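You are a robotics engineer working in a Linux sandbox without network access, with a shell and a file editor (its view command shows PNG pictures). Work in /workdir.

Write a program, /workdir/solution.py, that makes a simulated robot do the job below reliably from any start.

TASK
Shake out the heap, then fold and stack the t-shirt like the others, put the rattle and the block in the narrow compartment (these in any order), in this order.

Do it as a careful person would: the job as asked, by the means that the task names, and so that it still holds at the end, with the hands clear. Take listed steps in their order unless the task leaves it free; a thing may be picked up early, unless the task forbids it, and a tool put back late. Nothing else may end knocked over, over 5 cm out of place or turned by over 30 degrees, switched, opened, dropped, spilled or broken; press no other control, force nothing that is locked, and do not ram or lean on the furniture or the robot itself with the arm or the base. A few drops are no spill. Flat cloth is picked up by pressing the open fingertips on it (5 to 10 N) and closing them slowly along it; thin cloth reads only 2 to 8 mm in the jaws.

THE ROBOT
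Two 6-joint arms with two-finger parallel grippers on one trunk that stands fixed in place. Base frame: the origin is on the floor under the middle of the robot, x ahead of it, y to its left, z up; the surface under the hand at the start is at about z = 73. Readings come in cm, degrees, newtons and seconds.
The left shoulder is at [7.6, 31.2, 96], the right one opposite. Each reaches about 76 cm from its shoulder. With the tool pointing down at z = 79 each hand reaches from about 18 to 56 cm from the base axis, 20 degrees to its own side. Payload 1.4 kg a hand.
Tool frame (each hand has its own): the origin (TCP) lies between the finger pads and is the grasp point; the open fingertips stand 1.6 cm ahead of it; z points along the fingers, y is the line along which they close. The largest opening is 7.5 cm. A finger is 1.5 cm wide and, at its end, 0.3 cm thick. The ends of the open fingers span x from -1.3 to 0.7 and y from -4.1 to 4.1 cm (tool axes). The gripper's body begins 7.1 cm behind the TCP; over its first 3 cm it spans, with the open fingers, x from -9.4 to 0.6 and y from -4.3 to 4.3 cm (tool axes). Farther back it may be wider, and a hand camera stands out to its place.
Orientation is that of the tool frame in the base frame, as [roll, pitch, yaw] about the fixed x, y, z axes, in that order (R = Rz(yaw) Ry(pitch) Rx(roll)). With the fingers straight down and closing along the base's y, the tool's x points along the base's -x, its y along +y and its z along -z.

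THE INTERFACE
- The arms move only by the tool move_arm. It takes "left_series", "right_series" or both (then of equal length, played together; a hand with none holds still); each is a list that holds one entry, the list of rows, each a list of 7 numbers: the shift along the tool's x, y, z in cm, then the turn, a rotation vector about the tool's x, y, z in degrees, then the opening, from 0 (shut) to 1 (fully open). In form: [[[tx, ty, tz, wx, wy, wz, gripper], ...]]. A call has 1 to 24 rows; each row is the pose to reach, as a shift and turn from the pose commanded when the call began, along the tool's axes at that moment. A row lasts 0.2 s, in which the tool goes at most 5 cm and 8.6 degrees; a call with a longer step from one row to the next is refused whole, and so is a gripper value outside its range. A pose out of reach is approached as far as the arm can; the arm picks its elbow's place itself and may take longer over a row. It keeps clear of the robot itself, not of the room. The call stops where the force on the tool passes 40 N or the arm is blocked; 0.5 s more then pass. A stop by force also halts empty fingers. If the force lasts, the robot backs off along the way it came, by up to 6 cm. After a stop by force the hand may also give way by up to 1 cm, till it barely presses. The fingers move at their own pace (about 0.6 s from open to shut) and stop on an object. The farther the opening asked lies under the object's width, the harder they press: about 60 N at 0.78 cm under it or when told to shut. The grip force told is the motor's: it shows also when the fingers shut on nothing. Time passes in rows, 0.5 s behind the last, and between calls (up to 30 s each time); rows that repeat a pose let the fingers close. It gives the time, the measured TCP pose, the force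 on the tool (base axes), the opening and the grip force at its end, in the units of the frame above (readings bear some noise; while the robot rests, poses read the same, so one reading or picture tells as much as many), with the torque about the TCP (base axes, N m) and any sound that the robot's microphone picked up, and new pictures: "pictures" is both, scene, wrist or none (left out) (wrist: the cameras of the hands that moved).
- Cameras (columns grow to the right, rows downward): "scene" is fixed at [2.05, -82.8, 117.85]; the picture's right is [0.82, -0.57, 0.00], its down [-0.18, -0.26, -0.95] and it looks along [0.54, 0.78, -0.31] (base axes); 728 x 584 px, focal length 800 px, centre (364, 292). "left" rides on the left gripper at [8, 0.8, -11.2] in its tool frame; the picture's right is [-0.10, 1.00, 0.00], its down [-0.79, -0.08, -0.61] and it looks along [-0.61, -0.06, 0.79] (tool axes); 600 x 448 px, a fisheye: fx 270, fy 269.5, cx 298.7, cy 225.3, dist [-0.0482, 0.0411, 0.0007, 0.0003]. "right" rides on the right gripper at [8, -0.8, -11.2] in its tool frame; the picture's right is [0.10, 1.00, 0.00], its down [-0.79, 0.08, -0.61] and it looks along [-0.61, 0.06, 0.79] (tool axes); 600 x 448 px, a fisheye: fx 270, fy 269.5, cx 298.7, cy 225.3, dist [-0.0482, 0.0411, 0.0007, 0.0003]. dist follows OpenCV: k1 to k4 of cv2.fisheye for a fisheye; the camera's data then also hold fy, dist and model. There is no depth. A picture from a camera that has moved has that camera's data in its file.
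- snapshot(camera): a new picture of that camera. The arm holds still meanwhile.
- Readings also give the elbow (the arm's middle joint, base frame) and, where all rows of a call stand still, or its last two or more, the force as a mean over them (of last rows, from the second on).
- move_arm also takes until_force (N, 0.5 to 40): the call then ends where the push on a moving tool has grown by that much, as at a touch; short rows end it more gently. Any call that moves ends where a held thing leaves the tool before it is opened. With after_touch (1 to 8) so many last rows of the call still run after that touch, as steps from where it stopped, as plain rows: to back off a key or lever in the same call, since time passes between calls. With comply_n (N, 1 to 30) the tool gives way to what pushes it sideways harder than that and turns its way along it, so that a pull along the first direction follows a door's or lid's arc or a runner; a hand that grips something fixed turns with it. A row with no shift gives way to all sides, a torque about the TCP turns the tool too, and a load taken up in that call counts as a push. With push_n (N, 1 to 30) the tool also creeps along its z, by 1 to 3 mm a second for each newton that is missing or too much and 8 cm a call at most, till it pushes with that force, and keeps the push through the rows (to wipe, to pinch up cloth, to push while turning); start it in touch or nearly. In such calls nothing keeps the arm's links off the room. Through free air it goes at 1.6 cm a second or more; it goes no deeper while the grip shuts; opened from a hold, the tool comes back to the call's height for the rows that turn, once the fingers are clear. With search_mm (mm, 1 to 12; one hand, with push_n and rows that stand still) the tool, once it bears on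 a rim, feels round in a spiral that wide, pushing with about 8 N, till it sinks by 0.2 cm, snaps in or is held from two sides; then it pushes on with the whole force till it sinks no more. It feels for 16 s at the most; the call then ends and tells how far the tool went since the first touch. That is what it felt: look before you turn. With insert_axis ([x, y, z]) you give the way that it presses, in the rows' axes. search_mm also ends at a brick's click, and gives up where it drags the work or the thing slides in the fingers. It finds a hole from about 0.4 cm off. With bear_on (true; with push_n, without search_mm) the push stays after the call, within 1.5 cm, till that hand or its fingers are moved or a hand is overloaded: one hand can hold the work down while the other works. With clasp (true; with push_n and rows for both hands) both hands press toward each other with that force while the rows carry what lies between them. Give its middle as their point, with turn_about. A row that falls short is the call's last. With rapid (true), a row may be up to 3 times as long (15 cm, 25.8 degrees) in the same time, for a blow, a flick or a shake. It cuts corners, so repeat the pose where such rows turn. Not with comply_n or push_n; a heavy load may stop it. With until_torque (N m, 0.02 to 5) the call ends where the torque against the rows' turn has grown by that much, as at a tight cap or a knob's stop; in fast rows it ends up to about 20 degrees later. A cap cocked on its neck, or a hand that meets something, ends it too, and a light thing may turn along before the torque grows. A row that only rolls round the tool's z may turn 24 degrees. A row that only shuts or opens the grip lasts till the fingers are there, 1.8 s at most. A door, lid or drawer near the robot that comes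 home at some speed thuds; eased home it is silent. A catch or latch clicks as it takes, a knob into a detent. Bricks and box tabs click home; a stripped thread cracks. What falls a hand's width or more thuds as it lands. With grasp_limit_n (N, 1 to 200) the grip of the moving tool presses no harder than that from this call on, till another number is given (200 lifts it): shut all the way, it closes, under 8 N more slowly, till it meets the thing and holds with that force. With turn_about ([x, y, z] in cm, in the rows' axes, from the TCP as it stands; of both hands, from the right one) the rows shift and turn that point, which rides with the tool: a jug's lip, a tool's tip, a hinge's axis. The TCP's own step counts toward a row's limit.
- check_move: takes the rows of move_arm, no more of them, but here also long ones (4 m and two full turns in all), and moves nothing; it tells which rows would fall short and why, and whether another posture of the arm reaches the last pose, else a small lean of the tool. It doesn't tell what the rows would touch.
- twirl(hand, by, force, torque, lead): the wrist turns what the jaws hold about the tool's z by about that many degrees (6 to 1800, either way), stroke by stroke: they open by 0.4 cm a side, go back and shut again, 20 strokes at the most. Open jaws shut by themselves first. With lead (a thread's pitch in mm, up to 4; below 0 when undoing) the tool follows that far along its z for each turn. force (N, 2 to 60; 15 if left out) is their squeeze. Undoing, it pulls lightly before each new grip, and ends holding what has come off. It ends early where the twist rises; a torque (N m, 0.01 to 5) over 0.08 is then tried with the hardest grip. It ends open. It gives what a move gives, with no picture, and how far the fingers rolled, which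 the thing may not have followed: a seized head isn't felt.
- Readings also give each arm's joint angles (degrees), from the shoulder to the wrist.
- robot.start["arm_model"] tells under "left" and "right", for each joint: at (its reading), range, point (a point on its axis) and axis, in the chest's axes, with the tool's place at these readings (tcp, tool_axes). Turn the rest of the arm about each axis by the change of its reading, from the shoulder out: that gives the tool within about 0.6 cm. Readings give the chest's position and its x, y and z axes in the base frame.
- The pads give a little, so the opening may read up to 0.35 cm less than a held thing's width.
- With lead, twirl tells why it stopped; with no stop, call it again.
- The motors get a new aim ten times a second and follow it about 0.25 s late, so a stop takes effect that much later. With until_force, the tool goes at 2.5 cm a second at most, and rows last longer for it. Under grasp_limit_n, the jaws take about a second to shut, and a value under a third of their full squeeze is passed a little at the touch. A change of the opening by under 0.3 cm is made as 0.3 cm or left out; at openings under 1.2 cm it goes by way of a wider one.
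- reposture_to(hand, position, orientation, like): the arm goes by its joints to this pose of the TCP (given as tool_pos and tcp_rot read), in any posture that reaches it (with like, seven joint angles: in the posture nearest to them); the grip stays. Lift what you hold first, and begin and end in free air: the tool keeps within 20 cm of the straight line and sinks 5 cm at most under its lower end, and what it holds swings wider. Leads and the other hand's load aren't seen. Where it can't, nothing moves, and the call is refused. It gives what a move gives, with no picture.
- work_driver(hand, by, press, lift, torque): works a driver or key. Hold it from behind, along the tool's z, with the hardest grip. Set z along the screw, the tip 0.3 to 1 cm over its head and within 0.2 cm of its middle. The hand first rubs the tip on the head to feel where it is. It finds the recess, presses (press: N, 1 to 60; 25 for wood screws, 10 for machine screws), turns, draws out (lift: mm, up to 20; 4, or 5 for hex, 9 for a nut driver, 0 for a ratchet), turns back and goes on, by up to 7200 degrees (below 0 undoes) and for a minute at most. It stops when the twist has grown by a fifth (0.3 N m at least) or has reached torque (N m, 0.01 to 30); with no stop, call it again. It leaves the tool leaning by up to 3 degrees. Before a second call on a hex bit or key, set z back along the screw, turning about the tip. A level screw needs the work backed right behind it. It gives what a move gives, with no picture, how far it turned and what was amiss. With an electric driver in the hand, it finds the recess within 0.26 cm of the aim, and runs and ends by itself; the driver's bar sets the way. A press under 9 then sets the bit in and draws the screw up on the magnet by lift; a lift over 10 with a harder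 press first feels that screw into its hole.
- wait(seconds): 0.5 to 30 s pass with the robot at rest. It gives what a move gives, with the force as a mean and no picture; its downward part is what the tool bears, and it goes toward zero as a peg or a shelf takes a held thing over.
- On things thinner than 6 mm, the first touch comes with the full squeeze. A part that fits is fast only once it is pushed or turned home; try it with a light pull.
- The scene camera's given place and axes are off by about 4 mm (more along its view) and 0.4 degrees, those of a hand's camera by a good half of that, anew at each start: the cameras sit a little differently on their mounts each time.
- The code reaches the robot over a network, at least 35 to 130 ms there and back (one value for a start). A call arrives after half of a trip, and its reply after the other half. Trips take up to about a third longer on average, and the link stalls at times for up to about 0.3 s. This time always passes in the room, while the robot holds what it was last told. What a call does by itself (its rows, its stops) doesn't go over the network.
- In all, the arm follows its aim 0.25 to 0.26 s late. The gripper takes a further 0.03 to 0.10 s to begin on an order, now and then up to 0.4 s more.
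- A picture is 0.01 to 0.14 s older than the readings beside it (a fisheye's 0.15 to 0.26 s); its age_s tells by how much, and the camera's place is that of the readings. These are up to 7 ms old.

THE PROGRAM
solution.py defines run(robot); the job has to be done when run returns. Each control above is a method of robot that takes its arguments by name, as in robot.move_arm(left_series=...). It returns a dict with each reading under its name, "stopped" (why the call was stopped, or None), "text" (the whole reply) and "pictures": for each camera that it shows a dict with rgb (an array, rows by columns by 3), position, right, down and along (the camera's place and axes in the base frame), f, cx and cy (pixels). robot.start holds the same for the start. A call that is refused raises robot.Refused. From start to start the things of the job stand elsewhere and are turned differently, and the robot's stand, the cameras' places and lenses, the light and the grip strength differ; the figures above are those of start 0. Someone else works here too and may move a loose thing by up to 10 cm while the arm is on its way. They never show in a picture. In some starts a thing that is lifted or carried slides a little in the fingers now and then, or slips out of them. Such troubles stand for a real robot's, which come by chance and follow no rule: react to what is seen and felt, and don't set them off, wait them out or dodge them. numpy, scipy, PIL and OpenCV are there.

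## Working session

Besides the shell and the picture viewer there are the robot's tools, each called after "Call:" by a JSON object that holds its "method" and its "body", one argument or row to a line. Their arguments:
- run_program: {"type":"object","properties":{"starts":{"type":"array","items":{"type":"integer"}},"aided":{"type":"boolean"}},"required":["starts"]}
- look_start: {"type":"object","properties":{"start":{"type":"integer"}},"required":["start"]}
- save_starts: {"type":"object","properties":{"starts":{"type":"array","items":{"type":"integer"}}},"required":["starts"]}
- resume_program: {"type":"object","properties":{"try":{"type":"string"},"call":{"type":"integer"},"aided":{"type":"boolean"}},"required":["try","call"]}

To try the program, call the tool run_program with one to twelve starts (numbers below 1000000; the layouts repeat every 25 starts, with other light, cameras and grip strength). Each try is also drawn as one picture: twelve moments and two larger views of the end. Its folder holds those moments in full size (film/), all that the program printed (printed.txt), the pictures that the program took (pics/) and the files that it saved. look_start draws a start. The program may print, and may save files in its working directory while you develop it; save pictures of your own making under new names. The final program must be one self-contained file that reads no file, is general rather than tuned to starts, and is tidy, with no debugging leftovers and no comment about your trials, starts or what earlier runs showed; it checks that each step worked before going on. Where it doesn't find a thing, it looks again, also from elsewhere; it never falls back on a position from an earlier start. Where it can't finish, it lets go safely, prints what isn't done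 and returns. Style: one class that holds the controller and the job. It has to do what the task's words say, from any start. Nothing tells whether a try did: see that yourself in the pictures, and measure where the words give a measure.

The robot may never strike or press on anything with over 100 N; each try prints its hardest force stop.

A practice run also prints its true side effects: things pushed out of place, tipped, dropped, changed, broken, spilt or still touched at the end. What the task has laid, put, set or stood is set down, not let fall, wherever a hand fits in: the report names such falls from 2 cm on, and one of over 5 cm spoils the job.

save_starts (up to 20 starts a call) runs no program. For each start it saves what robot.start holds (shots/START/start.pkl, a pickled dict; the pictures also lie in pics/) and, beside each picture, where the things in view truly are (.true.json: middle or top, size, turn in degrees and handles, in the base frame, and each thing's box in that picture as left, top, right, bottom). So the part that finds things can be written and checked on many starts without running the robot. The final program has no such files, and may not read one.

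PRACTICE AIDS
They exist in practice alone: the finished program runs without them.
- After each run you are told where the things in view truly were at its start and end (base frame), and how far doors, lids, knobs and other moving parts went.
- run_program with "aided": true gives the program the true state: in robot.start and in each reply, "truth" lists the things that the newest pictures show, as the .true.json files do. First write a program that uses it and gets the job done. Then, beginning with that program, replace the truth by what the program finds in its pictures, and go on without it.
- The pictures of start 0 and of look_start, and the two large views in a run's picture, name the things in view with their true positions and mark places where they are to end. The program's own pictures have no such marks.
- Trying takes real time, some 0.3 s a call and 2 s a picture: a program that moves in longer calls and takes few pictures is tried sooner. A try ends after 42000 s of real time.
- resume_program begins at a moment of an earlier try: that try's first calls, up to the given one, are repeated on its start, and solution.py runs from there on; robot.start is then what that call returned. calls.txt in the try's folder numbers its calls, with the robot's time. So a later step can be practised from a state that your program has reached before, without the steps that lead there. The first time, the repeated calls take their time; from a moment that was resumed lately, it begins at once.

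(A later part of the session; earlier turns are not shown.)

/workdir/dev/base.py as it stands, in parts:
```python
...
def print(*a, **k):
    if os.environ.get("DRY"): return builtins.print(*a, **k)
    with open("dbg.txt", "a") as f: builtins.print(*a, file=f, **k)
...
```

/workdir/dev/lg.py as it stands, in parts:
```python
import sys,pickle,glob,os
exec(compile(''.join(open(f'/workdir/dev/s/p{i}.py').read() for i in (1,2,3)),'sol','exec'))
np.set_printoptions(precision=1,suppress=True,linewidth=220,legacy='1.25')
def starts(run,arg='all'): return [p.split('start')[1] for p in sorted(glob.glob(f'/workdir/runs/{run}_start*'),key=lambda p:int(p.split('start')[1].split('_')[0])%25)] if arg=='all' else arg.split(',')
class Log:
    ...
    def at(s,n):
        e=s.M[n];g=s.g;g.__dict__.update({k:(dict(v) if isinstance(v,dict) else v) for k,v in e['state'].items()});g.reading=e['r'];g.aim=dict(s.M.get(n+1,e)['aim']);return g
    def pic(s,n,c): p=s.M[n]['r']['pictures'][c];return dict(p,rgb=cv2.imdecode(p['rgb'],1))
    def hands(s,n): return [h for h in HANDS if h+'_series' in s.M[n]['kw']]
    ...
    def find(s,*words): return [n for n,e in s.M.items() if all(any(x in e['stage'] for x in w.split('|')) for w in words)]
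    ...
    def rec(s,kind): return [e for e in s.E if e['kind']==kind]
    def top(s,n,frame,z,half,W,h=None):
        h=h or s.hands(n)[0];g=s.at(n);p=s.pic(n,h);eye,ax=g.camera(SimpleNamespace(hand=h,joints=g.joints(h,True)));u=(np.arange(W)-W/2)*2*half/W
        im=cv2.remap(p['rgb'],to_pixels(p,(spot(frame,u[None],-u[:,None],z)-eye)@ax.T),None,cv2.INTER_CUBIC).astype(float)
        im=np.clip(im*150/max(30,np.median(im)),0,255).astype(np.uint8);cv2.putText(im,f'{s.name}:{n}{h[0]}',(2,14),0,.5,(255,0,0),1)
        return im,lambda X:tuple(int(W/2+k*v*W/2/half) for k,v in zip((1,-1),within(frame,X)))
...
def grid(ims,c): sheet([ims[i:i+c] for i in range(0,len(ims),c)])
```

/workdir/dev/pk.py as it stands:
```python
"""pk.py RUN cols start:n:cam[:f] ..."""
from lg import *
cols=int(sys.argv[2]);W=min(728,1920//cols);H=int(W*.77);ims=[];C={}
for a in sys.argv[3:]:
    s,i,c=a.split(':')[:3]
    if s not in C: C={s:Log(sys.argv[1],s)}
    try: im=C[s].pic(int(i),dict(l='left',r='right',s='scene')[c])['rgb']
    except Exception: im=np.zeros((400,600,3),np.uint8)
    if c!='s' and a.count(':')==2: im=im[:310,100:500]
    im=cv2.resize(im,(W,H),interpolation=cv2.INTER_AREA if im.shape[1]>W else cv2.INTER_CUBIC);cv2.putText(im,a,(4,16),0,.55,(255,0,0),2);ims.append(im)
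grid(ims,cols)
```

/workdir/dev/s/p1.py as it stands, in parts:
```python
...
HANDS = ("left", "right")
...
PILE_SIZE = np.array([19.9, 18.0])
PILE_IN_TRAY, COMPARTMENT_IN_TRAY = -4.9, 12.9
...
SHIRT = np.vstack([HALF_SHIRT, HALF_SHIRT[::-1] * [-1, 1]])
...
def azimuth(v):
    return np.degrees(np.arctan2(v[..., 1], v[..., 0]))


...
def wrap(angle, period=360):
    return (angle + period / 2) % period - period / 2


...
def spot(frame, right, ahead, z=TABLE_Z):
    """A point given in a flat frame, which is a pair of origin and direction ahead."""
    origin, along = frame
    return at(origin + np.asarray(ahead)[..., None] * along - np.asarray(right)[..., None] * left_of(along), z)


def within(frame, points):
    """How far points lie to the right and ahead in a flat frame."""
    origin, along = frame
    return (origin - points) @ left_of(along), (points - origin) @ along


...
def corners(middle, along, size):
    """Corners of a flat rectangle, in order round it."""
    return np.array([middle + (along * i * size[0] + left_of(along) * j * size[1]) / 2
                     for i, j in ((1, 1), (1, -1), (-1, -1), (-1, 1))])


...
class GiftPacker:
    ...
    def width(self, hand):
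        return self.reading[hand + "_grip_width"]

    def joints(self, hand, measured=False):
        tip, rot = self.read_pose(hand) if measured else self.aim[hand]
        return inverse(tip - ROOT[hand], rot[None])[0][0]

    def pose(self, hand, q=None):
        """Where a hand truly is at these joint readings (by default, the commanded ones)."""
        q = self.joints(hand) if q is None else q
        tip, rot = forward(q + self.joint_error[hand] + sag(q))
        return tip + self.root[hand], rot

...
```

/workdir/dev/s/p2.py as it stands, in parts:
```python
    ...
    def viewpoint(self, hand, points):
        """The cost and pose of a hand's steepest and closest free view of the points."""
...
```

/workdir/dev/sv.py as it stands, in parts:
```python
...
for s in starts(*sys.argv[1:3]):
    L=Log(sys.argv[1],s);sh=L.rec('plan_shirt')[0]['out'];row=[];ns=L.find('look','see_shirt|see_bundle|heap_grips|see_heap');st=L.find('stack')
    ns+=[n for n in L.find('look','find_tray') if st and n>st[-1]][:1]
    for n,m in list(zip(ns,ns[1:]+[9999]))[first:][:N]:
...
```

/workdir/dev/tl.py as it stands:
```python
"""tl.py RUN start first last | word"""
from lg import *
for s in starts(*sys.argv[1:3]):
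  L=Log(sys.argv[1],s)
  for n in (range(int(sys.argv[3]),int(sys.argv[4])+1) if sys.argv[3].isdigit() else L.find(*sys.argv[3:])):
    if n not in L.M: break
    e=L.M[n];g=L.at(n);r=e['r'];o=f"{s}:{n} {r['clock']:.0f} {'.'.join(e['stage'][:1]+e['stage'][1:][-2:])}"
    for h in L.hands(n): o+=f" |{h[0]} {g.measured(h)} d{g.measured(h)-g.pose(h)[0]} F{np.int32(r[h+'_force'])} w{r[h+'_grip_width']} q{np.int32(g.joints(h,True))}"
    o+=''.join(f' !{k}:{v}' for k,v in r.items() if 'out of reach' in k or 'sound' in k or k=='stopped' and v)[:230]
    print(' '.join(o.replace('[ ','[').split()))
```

View /tmp/v.png

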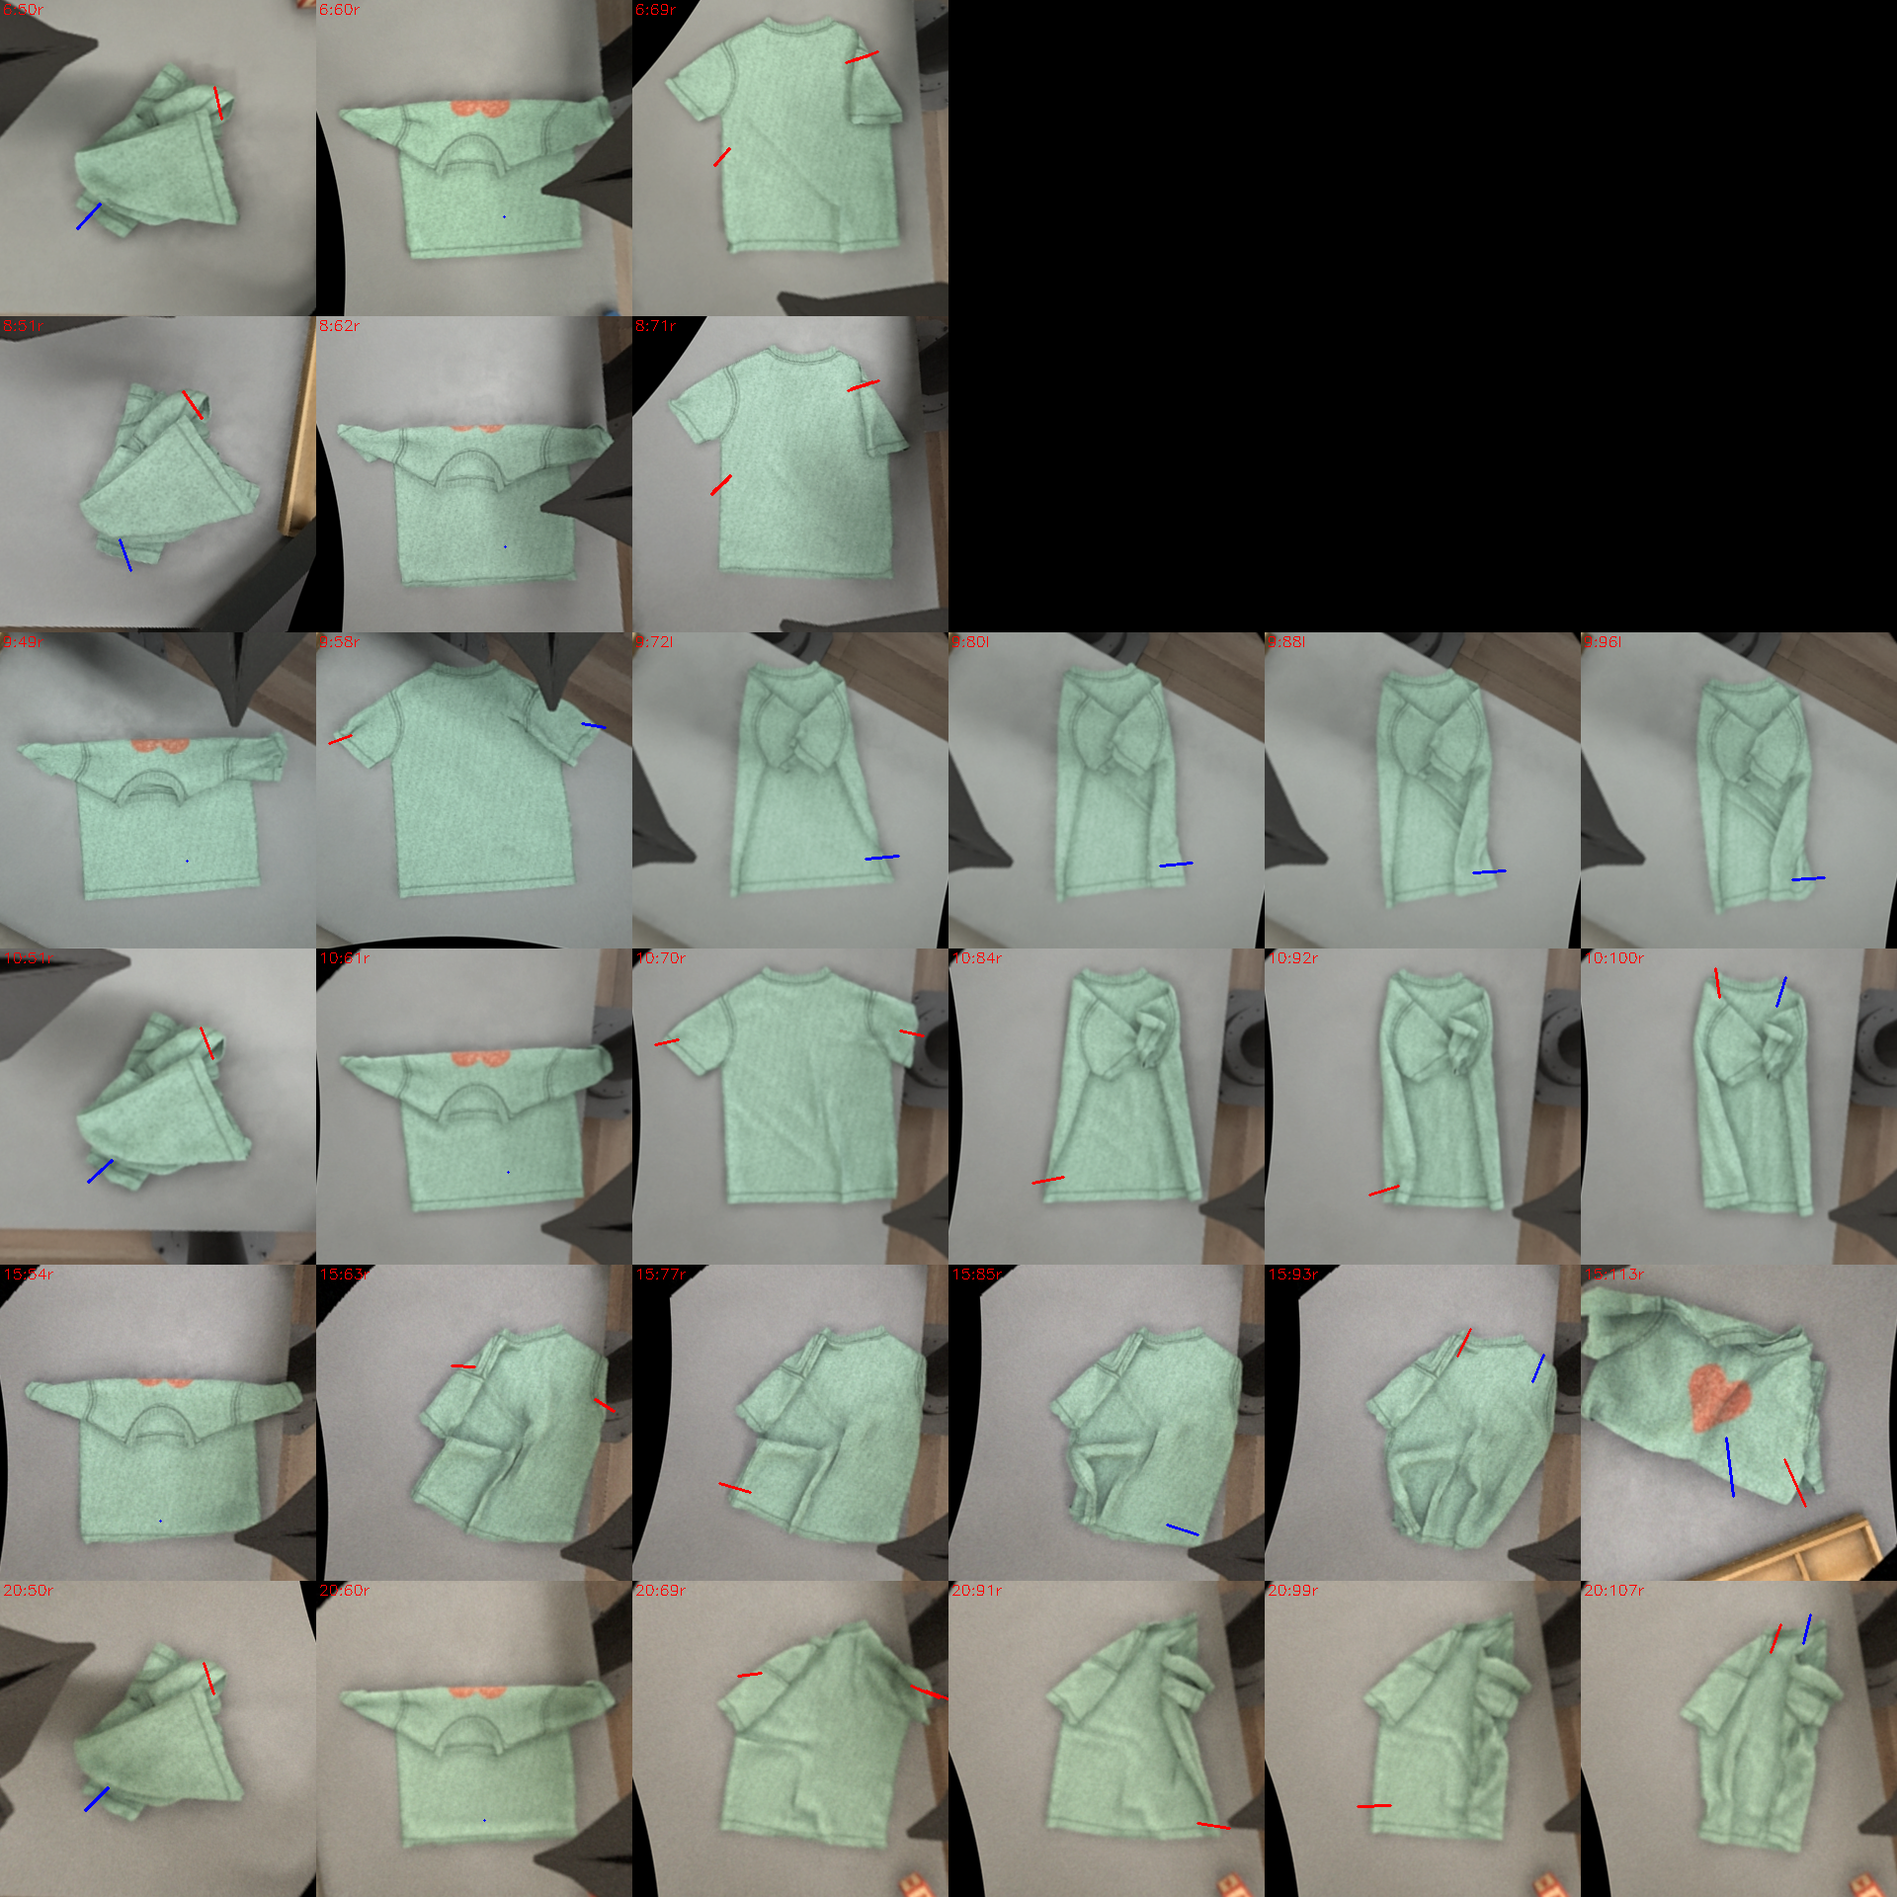

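```bash
cd /workdir/dev; cat > /tmp/a.py <<'E'
import sys; sys.path.insert(0,'/workdir/dev')
from lg import *
for s in starts('020'):
    L=Log('020',s);sh=L.rec('plan_shirt')[0]['out']
    o=f"{s:>3} az{azimuth(sh[1]):.0f} "
    for e in L.rec('align'):
        f=e['out'];o+=f" | {np.array(within(sh,f[0]))} {wrap(azimuth(f[1])-azimuth(sh[1])):.0f}"
    n=L.find('look','see_shirt')[0];g=L.at(n)
    o+=' cost '+str([round(g.viewpoint(h,spot(sh,*SHIRT.T))[0]) for h in HANDS])
    print(o)
E
python /tmp/a.py; python pk.py 020 4 6:60:r:f 15:54:r:f 0:51:l:f 3:51:r:f
```

```text
  0 az175  | [1.6 2.3] 0 | [1.7 3.2] 0 cost [25, 25]
  3 az180  | [0.3 0.4] -0 | [-0.4  0.6] -2 cost [23, 23]
  4 az-125  | [2.2 2.2] -2 | [2.7 3.3] 1 cost [29, 23]
  6 az-140  | [4.8 3.1] 23 | [11.1  2.9] 33 cost [30, 20]
  8 az-140  | [4.9 1.2] 21 | [11.   0.9] 33 cost [30, 19]
  9 az165  | [2.2 2.1] 3 | [2.2 2.6] 5 cost [27, 25]
 10 az-130  | [3.4 2.6] 2 | [3.7 3.5] 3 cost [31, 22]
 15 az-130  | [-3.7 -0.8] -23 | [1.5 0.5] -17 cost [30, 22]
 16 az-175  | [0.2 1.5] -3 | [0.6 1.6] -5 cost [26, 25]
 18 az165  | [1.5 2.4] -1 cost [25, 28]
 20 az-145  | [-2.5  1.7] -20 | [2.  2.7] -8 cost [30, 21]
 22 az180  | [1.6 2.2] -1 | [2.1 3.5] 2 cost [27, 27]
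```

View /tmp/v.png

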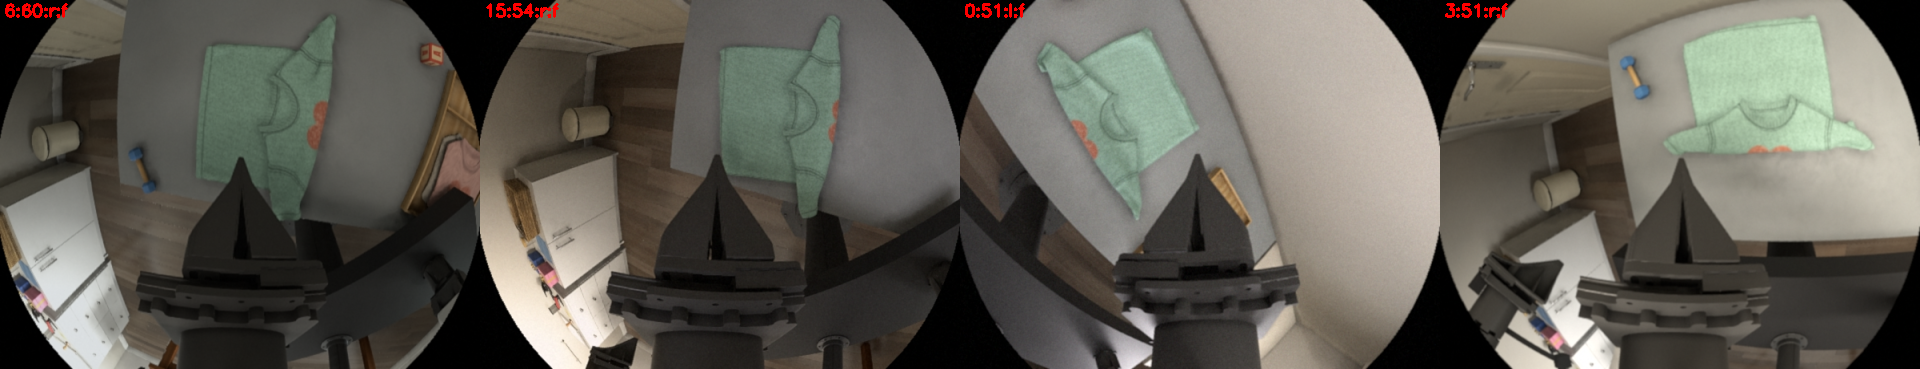

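```bash
cd /workdir/dev; cat > bv.py <<'E'
"""bv.py RUN starts: strip, bundle, and stack views"""
from lg import *
ims=[]
for s in starts(*sys.argv[1:3]):
    L=Log(sys.argv[1],s);sh=L.rec('plan_shirt')[0]['out'];W=320;z=np.zeros((W,W,3),np.uint8);st=L.find('stack')
    a=L.find('look','see_shirt')[-1:];b=L.find('look','see_bundle')[-1:];c=[n for n in L.find('look','find_tray') if st and n>st[-1]][:1]
    for ns,kind in ((a,0),(b,1),(c,2)):
        if not ns: ims.append(z);continue
        n=ns[0];fr,zz,half=[((spot(sh,0,20),sh[1]),74,22),((spot(sh,0,11),-sh[1]),74.5,17),(None,78.3,17)][kind]
        if kind==2: t=L.M[n+1]['state']['tray'];fr=spot(t,0,PILE_IN_TRAY),t[1]
        im,px=L.top(n,fr,zz,half,W)
        for k in [k for k in L.find('lower') if k>n][:1]:
            g=L.at(k)
            for h in L.hands(k): p,R=g.pose(h,g.joints(h,True));y=R[:,1]*g.width(h)/2;cv2.line(im,px(p-y),px(p+y),(255,0,0) if h=='right' else (0,0,255),2)
        if kind==2:
            cv2.polylines(im,[np.array([px(p) for p in corners(*fr,PILE_SIZE)])],True,(255,255,0),1)
            print(s,[(t['name'],t.get('centre'),t.get('size'),t.get('turn')) for t in L.M[n]['r'].get('truth') or [] if 'shirt' in t['name']])
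        ims.append(im)
grid(ims,6)
E
python bv.py 020 16,22,3,10
```

```text
16 [('green baby t-shirt', [38.8, -33.2, 79.0], None, None), ('folded baby t-shirt', [40.6, -32.9, 76.6], [18.0, 19.9, 2.0], None), ('folded baby t-shirt', [41.1, -32.0, 74.6], [18.0, 19.9, 2.0], None)]
22 [('green baby t-shirt', [37.7, -29.6, 78.8], None, None), ('folded baby t-shirt', [40.4, -29.4, 76.6], [18.0, 19.9, 2.0], None), ('folded baby t-shirt', [41.0, -28.9, 74.6], [18.0, 19.9, 2.0], None)]
3 [('green baby t-shirt', [33.9, -30.5, 78.7], None, None), ('folded baby t-shirt', [37.6, -32.0, 76.6], [18.0, 19.9, 2.0], None), ('folded baby t-shirt', [38.0, -31.1, 74.6], [18.0, 19.9, 2.0], None)]
10 [('green baby t-shirt', [31.4, -30.4, 78.8], None, None), ('folded baby t-shirt', [33.9, -30.4, 76.6], [18.0, 19.9, 2.0], None), ('folded baby t-shirt', [34.9, -30.1, 74.6], [18.0, 19.9, 2.0], None)]
```

View /tmp/v.png

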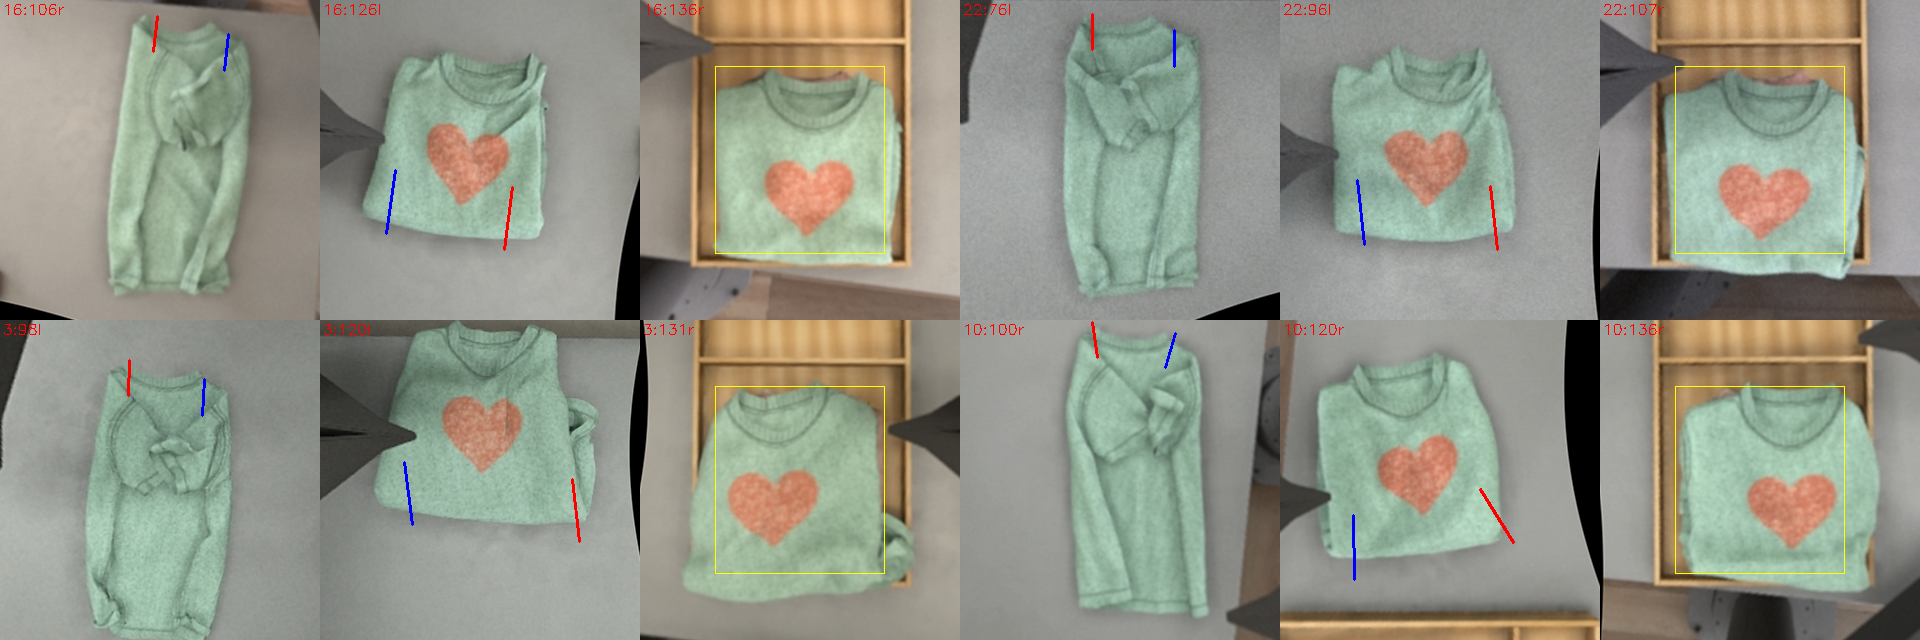

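```bash
cd /workdir/dev; cat > tm.py <<'E'
from lg import *
import collections
for s in starts(*sys.argv[1:3]):
    L=Log(sys.argv[1],s);T=collections.OrderedDict();p=np.zeros(3)
    for n,e in L.M.items():
        c=np.array([e['r']['clock'],e['wall']/60,e['cpu']]);k=(e['stage']+['-'])[0];T[k]=T.get(k,0)+c-p;p=c
    print(s,' '.join(f"{k[:9]}:{v[0]:.0f}s/{v[1]:.0f}m/{v[2]:.0f}c" for k,v in T.items()),'tot',p)
E
python tm.py 020 16,22,10; python tl.py 020 3 fold_in_half; python tl.py 020 16 fold_in_half
```

```text
16 take_stoc:28s/1m/5c make_room:71s/3m/7c pick_heap:19s/5m/1c shake_out:15s/9m/2c smooth:35s/7m/2c fold_side:89s/17m/5c fold_in_h:17s/4m/1c bring_tra:44s/2m/2c stack:35s/7m/3c find_tray:6s/0m/1c pack_toy:53s/1m/2c tot [410.6  56.5  33.6]
22 take_stoc:25s/1m/5c make_room:22s/1m/4c pick_heap:17s/4m/1c shake_out:13s/8m/2c smooth:31s/7m/3c fold_side:73s/13m/5c fold_in_h:20s/6m/1c bring_tra:39s/2m/3c stack:30s/8m/3c find_tray:5s/0m/1c pack_toy:128s/4m/9c tot [403.   54.5  35.6]
10 take_stoc:26s/1m/6c make_room:57s/3m/6c pick_heap:31s/10m/2c shake_out:14s/8m/2c smooth:28s/6m/2c fold_side:57s/11m/3c fold_in_h:18s/4m/1c bring_tra:44s/3m/3c stack:34s/9m/3c let_go:4s/1m/0c find_tray:6s/0m/1c pack_toy:54s/2m/3c tot [373.2  56.9  31.5]
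3:99 235 fold_in_half.reach.travel |l [30.5 14.7 80.7] d[0.1 0.1 0.2] F[0 0 1] w4.85 q[-21 8 137 20 -30 -74] |r [28.2 2.9 80.7] d[0.2 0.1 0.2] F[0 -1 0] w4.85 q[51 17 126 2 20 29]
3:100 237 fold_in_half.press.lower |l [31.3 13.9 73.8] d[1.6 -1.1 1.9] F[-2 4 17] w4.85 q[-20 24 142 -2 -33 -74] |r [28.6 3.6 73.5] d[1.2 1.7 2.2] F[-2 -6 14] w4.85 q[51 31 132 -19 21 29]
3:101 242 fold_in_half.pinch.jaws |l [32.6 13.4 73.9] d[2.9 -1.7 2.1] F[0 1 11] w0.38 q[-20 24 142 -5 -32 -74] |r [29.3 4.2 73.7] d[1.8 2.2 2.4] F[0 -1 6] w0.33 q[51 31 132 -22 21 30]
3:102 247 fold_in_half.turn_over |l [61.8 13. 75.7] d[-0.1 -0.3 0.4] F[-3 0 0] w0.38 q[-10 66 53 39 -34 -86] |r [61.2 1.5 75.5] d[-0.2 0.3 0.2] F[-2 0 1] w0.3 q[23 68 51 24 33 57]
3:103 248 fold_in_half.release.jaws |l [62. 13.1 75.8] d[0. -0.2 0.5] F[0 0 0] w2.98 q[-10 66 53 39 -34 -86] |r [61.2 1.5 75.6] d[-0.2 0.3 0.3] F[0 0 0] w3.0 q[23 68 51 24 33 57]
3:104 250 fold_in_half.release |l [65.6 13.2 84.6] d[-0.1 0. -0.7] F[0 0 -1] w2.98 q[-9 56 57 31 -35 -86] |r [65.5 1.1 84.5] d[-0.1 0.1 -0.7] F[0 0 0] w3.0 q[21 59 55 16 35 58]
16:107 262 fold_in_half.reach.travel |l [31.1 8.5 80.6] d[0.2 0.2 0.1] F[1 0 1] w4.88 q[-30 12 132 16 -30 -56] |r [29.4 -3. 80.6] d[0.1 -0. 0.1] F[0 0 0] w4.85 q[43 13 132 5 22 40]
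16:108 264 fold_in_half.press.lower |l [31.7 7.8 73.4] d[1.6 -1.1 1.7] F[-1 4 11] w4.88 q[-29 26 137 -6 -31 -56] |r [30.1 -2.1 73.6] d[1.4 1.6 2.1] F[-3 -3 16] w4.85 q[42 28 137 -17 24 40]
16:109 266 fold_in_half.pinch.jaws |l [32.7 7.3 73.5] d[2.6 -1.6 1.9] F[1 0 8] w0.3 q[-29 27 137 -9 -31 -57] |r [30.9 -1.5 73.8] d[2.2 2.3 2.3] F[0 0 6] w0.3 q[42 28 137 -21 24 40]
16:110 270 fold_in_half.turn_over |l [62.9 7.8 75.7] d[-0.2 -0.2 0.4] F[-3 0 1] w0.3 q[-14 73 40 43 -35 -73] |r [63. -3.5 75.5] d[0. 0.1 0.3] F[-1 0 1] w0.26 q[19 71 44 32 32 64]
16:111 271 fold_in_half.release.jaws |l [63.1 7.7 75.7] d[0. -0.3 0.4] F[-1 0 0] w3.0 q[-14 73 40 42 -35 -73] |r [63.1 -3.6 75.4] d[0.2 0. 0.1] F[0 0 0] w2.97 q[19 71 45 31 32 64]
16:112 273 fold_in_half.release |l [68.9 7.7 84.8] d[-0.2 -0.2 -0.5] F[1 0 0] w3.0 q[-12 63 50 22 -38 -74] |r [68.6 -3.4 84.8] d[-0.3 0.3 -0.5] F[4 1 -1] w2.97 q[17 70 33 32 34 66]
```

```bash
cd /workdir/dev; cat > /tmp/a.py <<'E'
import sys; sys.path.insert(0,'/workdir/dev')
from lg import *
L=Log('020','3')
for n in range(97,122):
    T=[t['centre'] for t in L.M[n]['r'].get('truth') or [] if 'green' in t['name']]
    print(n,L.M[n]['stage'][:1],L.M[n]['stage'][-1:],T,list(L.M[n]['r']['pictures']))
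E
python /tmp/a.py | grep -v '\[\] \[\]'; python pk.py 020 4 3:101:l 3:101:r 3:102:l 3:102:r 3:102:s 3:106:r:f 16:110:l 16:110:r
```

```text
97 ['fold_sides'] ['travel'] [[45.4, 8.0, 73.9]] []
98 ['fold_sides'] ['look'] [[45.4, 8.0, 73.9]] ['left']
99 ['fold_in_half'] ['travel'] [[45.4, 8.0, 73.9]] []
100 ['fold_in_half'] ['lower'] [[45.6, 8.0, 73.8]] ['right', 'left']
101 ['fold_in_half'] ['jaws'] [[44.2, 8.0, 73.9]] ['right', 'left']
102 ['fold_in_half'] ['turn_over'] [[55.9, 7.8, 74.4]] ['scene', 'right', 'left']
103 ['fold_in_half'] ['jaws'] [[55.9, 7.8, 74.4]] []
104 ['fold_in_half'] ['release'] [[56.7, 7.9, 74.2]] []
105 ['bring_tray'] ['travel'] [[56.7, 7.9, 74.2]] []
106 ['bring_tray'] ['look'] [[56.7, 7.9, 74.2]] ['right']
107 ['bring_tray'] ['travel'] [[56.7, 7.9, 74.2]] []
108 ['bring_tray'] ['slide_tray'] [[56.7, 7.9, 74.2]] []
109 ['bring_tray'] ['settle'] [[56.7, 7.9, 74.2]] []
110 ['bring_tray'] ['shift'] [[56.7, 7.9, 74.2]] []
111 ['bring_tray'] ['jaws'] [[56.7, 7.9, 74.2]] ['right']
112 ['bring_tray'] ['slide_tray'] [[56.7, 7.9, 74.2]] []
113 ['bring_tray'] ['jaws'] [[56.7, 7.9, 74.2]] ['right']
114 ['bring_tray'] ['shift'] [[56.7, 7.9, 74.2]] []
115 ['bring_tray'] ['travel'] [[56.7, 7.9, 74.2]] []
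116 ['bring_tray'] ['look'] [[56.7, 7.9, 74.2]] ['right']
117 ['stack'] ['travel'] [[56.7, 7.9, 74.2]] []
118 ['stack'] ['look'] [[56.7, 7.9, 74.2]] ['left']
119 ['stack'] ['look'] [[56.7, 7.9, 74.2]] ['left']
120 ['stack'] ['look'] [[56.7, 7.9, 74.2]] ['left']
121 ['stack'] ['travel'] [[56.7, 7.9, 74.2]] []
```

View /tmp/v.png

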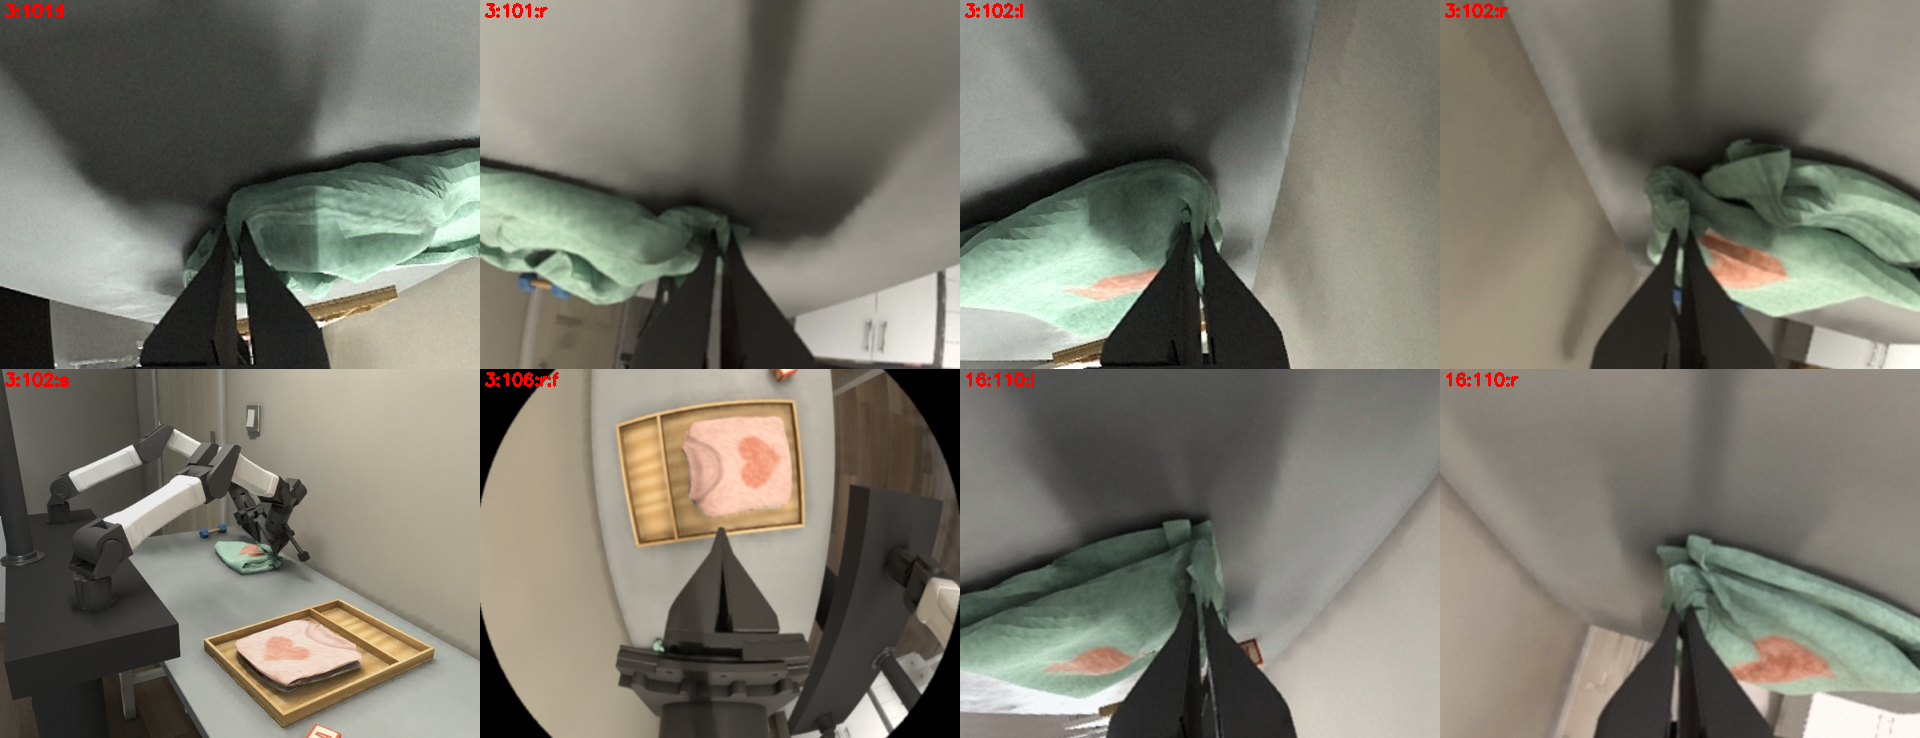

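```bash
cd /workdir/dev; cat > /tmp/a.py <<'E'
import sys; sys.path.insert(0,'/workdir/dev')
from lg import *
L=Log('020','3');sh=L.rec('plan_shirt')[0]['out']
a=L.top(98,(spot(sh,0,20),sh[1]),74,22,620)[0];b=L.top(120,(spot(sh,0,8),-sh[1]),74.5,15,620)[0]
c=cv2.resize(L.pic(102,'scene')['rgb'][230:340,310:450],(620,620),interpolation=cv2.INTER_CUBIC)
grid([a,b,c],3)
for e in L.rec('turn_over')[-1:]: print(e['args'][0]['left'][0],e['args'][0]['right'][0],e['args'][1])
for e in L.rec('axis'): print(e['out'])
E
python /tmp/a.py; ls /workdir/runs/020_start3/film | head -20
```

```text
[30.4 14.6 73.5] [28.1  2.9 73.5] {'left': array([61.9, 13.4, 75.3]), 'right': array([61.4,  1.3, 75.3])}
[[array([27. ,  8.5,  0. ]), array([ 1., -0.,  0.])], 38.03924419126409]
[[array([46.2,  5.7,  0. ]), array([1. , 0.1, 0. ])], 22.964510062087044]
00_0s.png
01_31s.png
02_58s.png
03_83s.png
04_102s.png
05_124s.png
06_146s.png
07_182s.png
08_221s.png
09_275s.png
10_314s.png
11_388s.png
```

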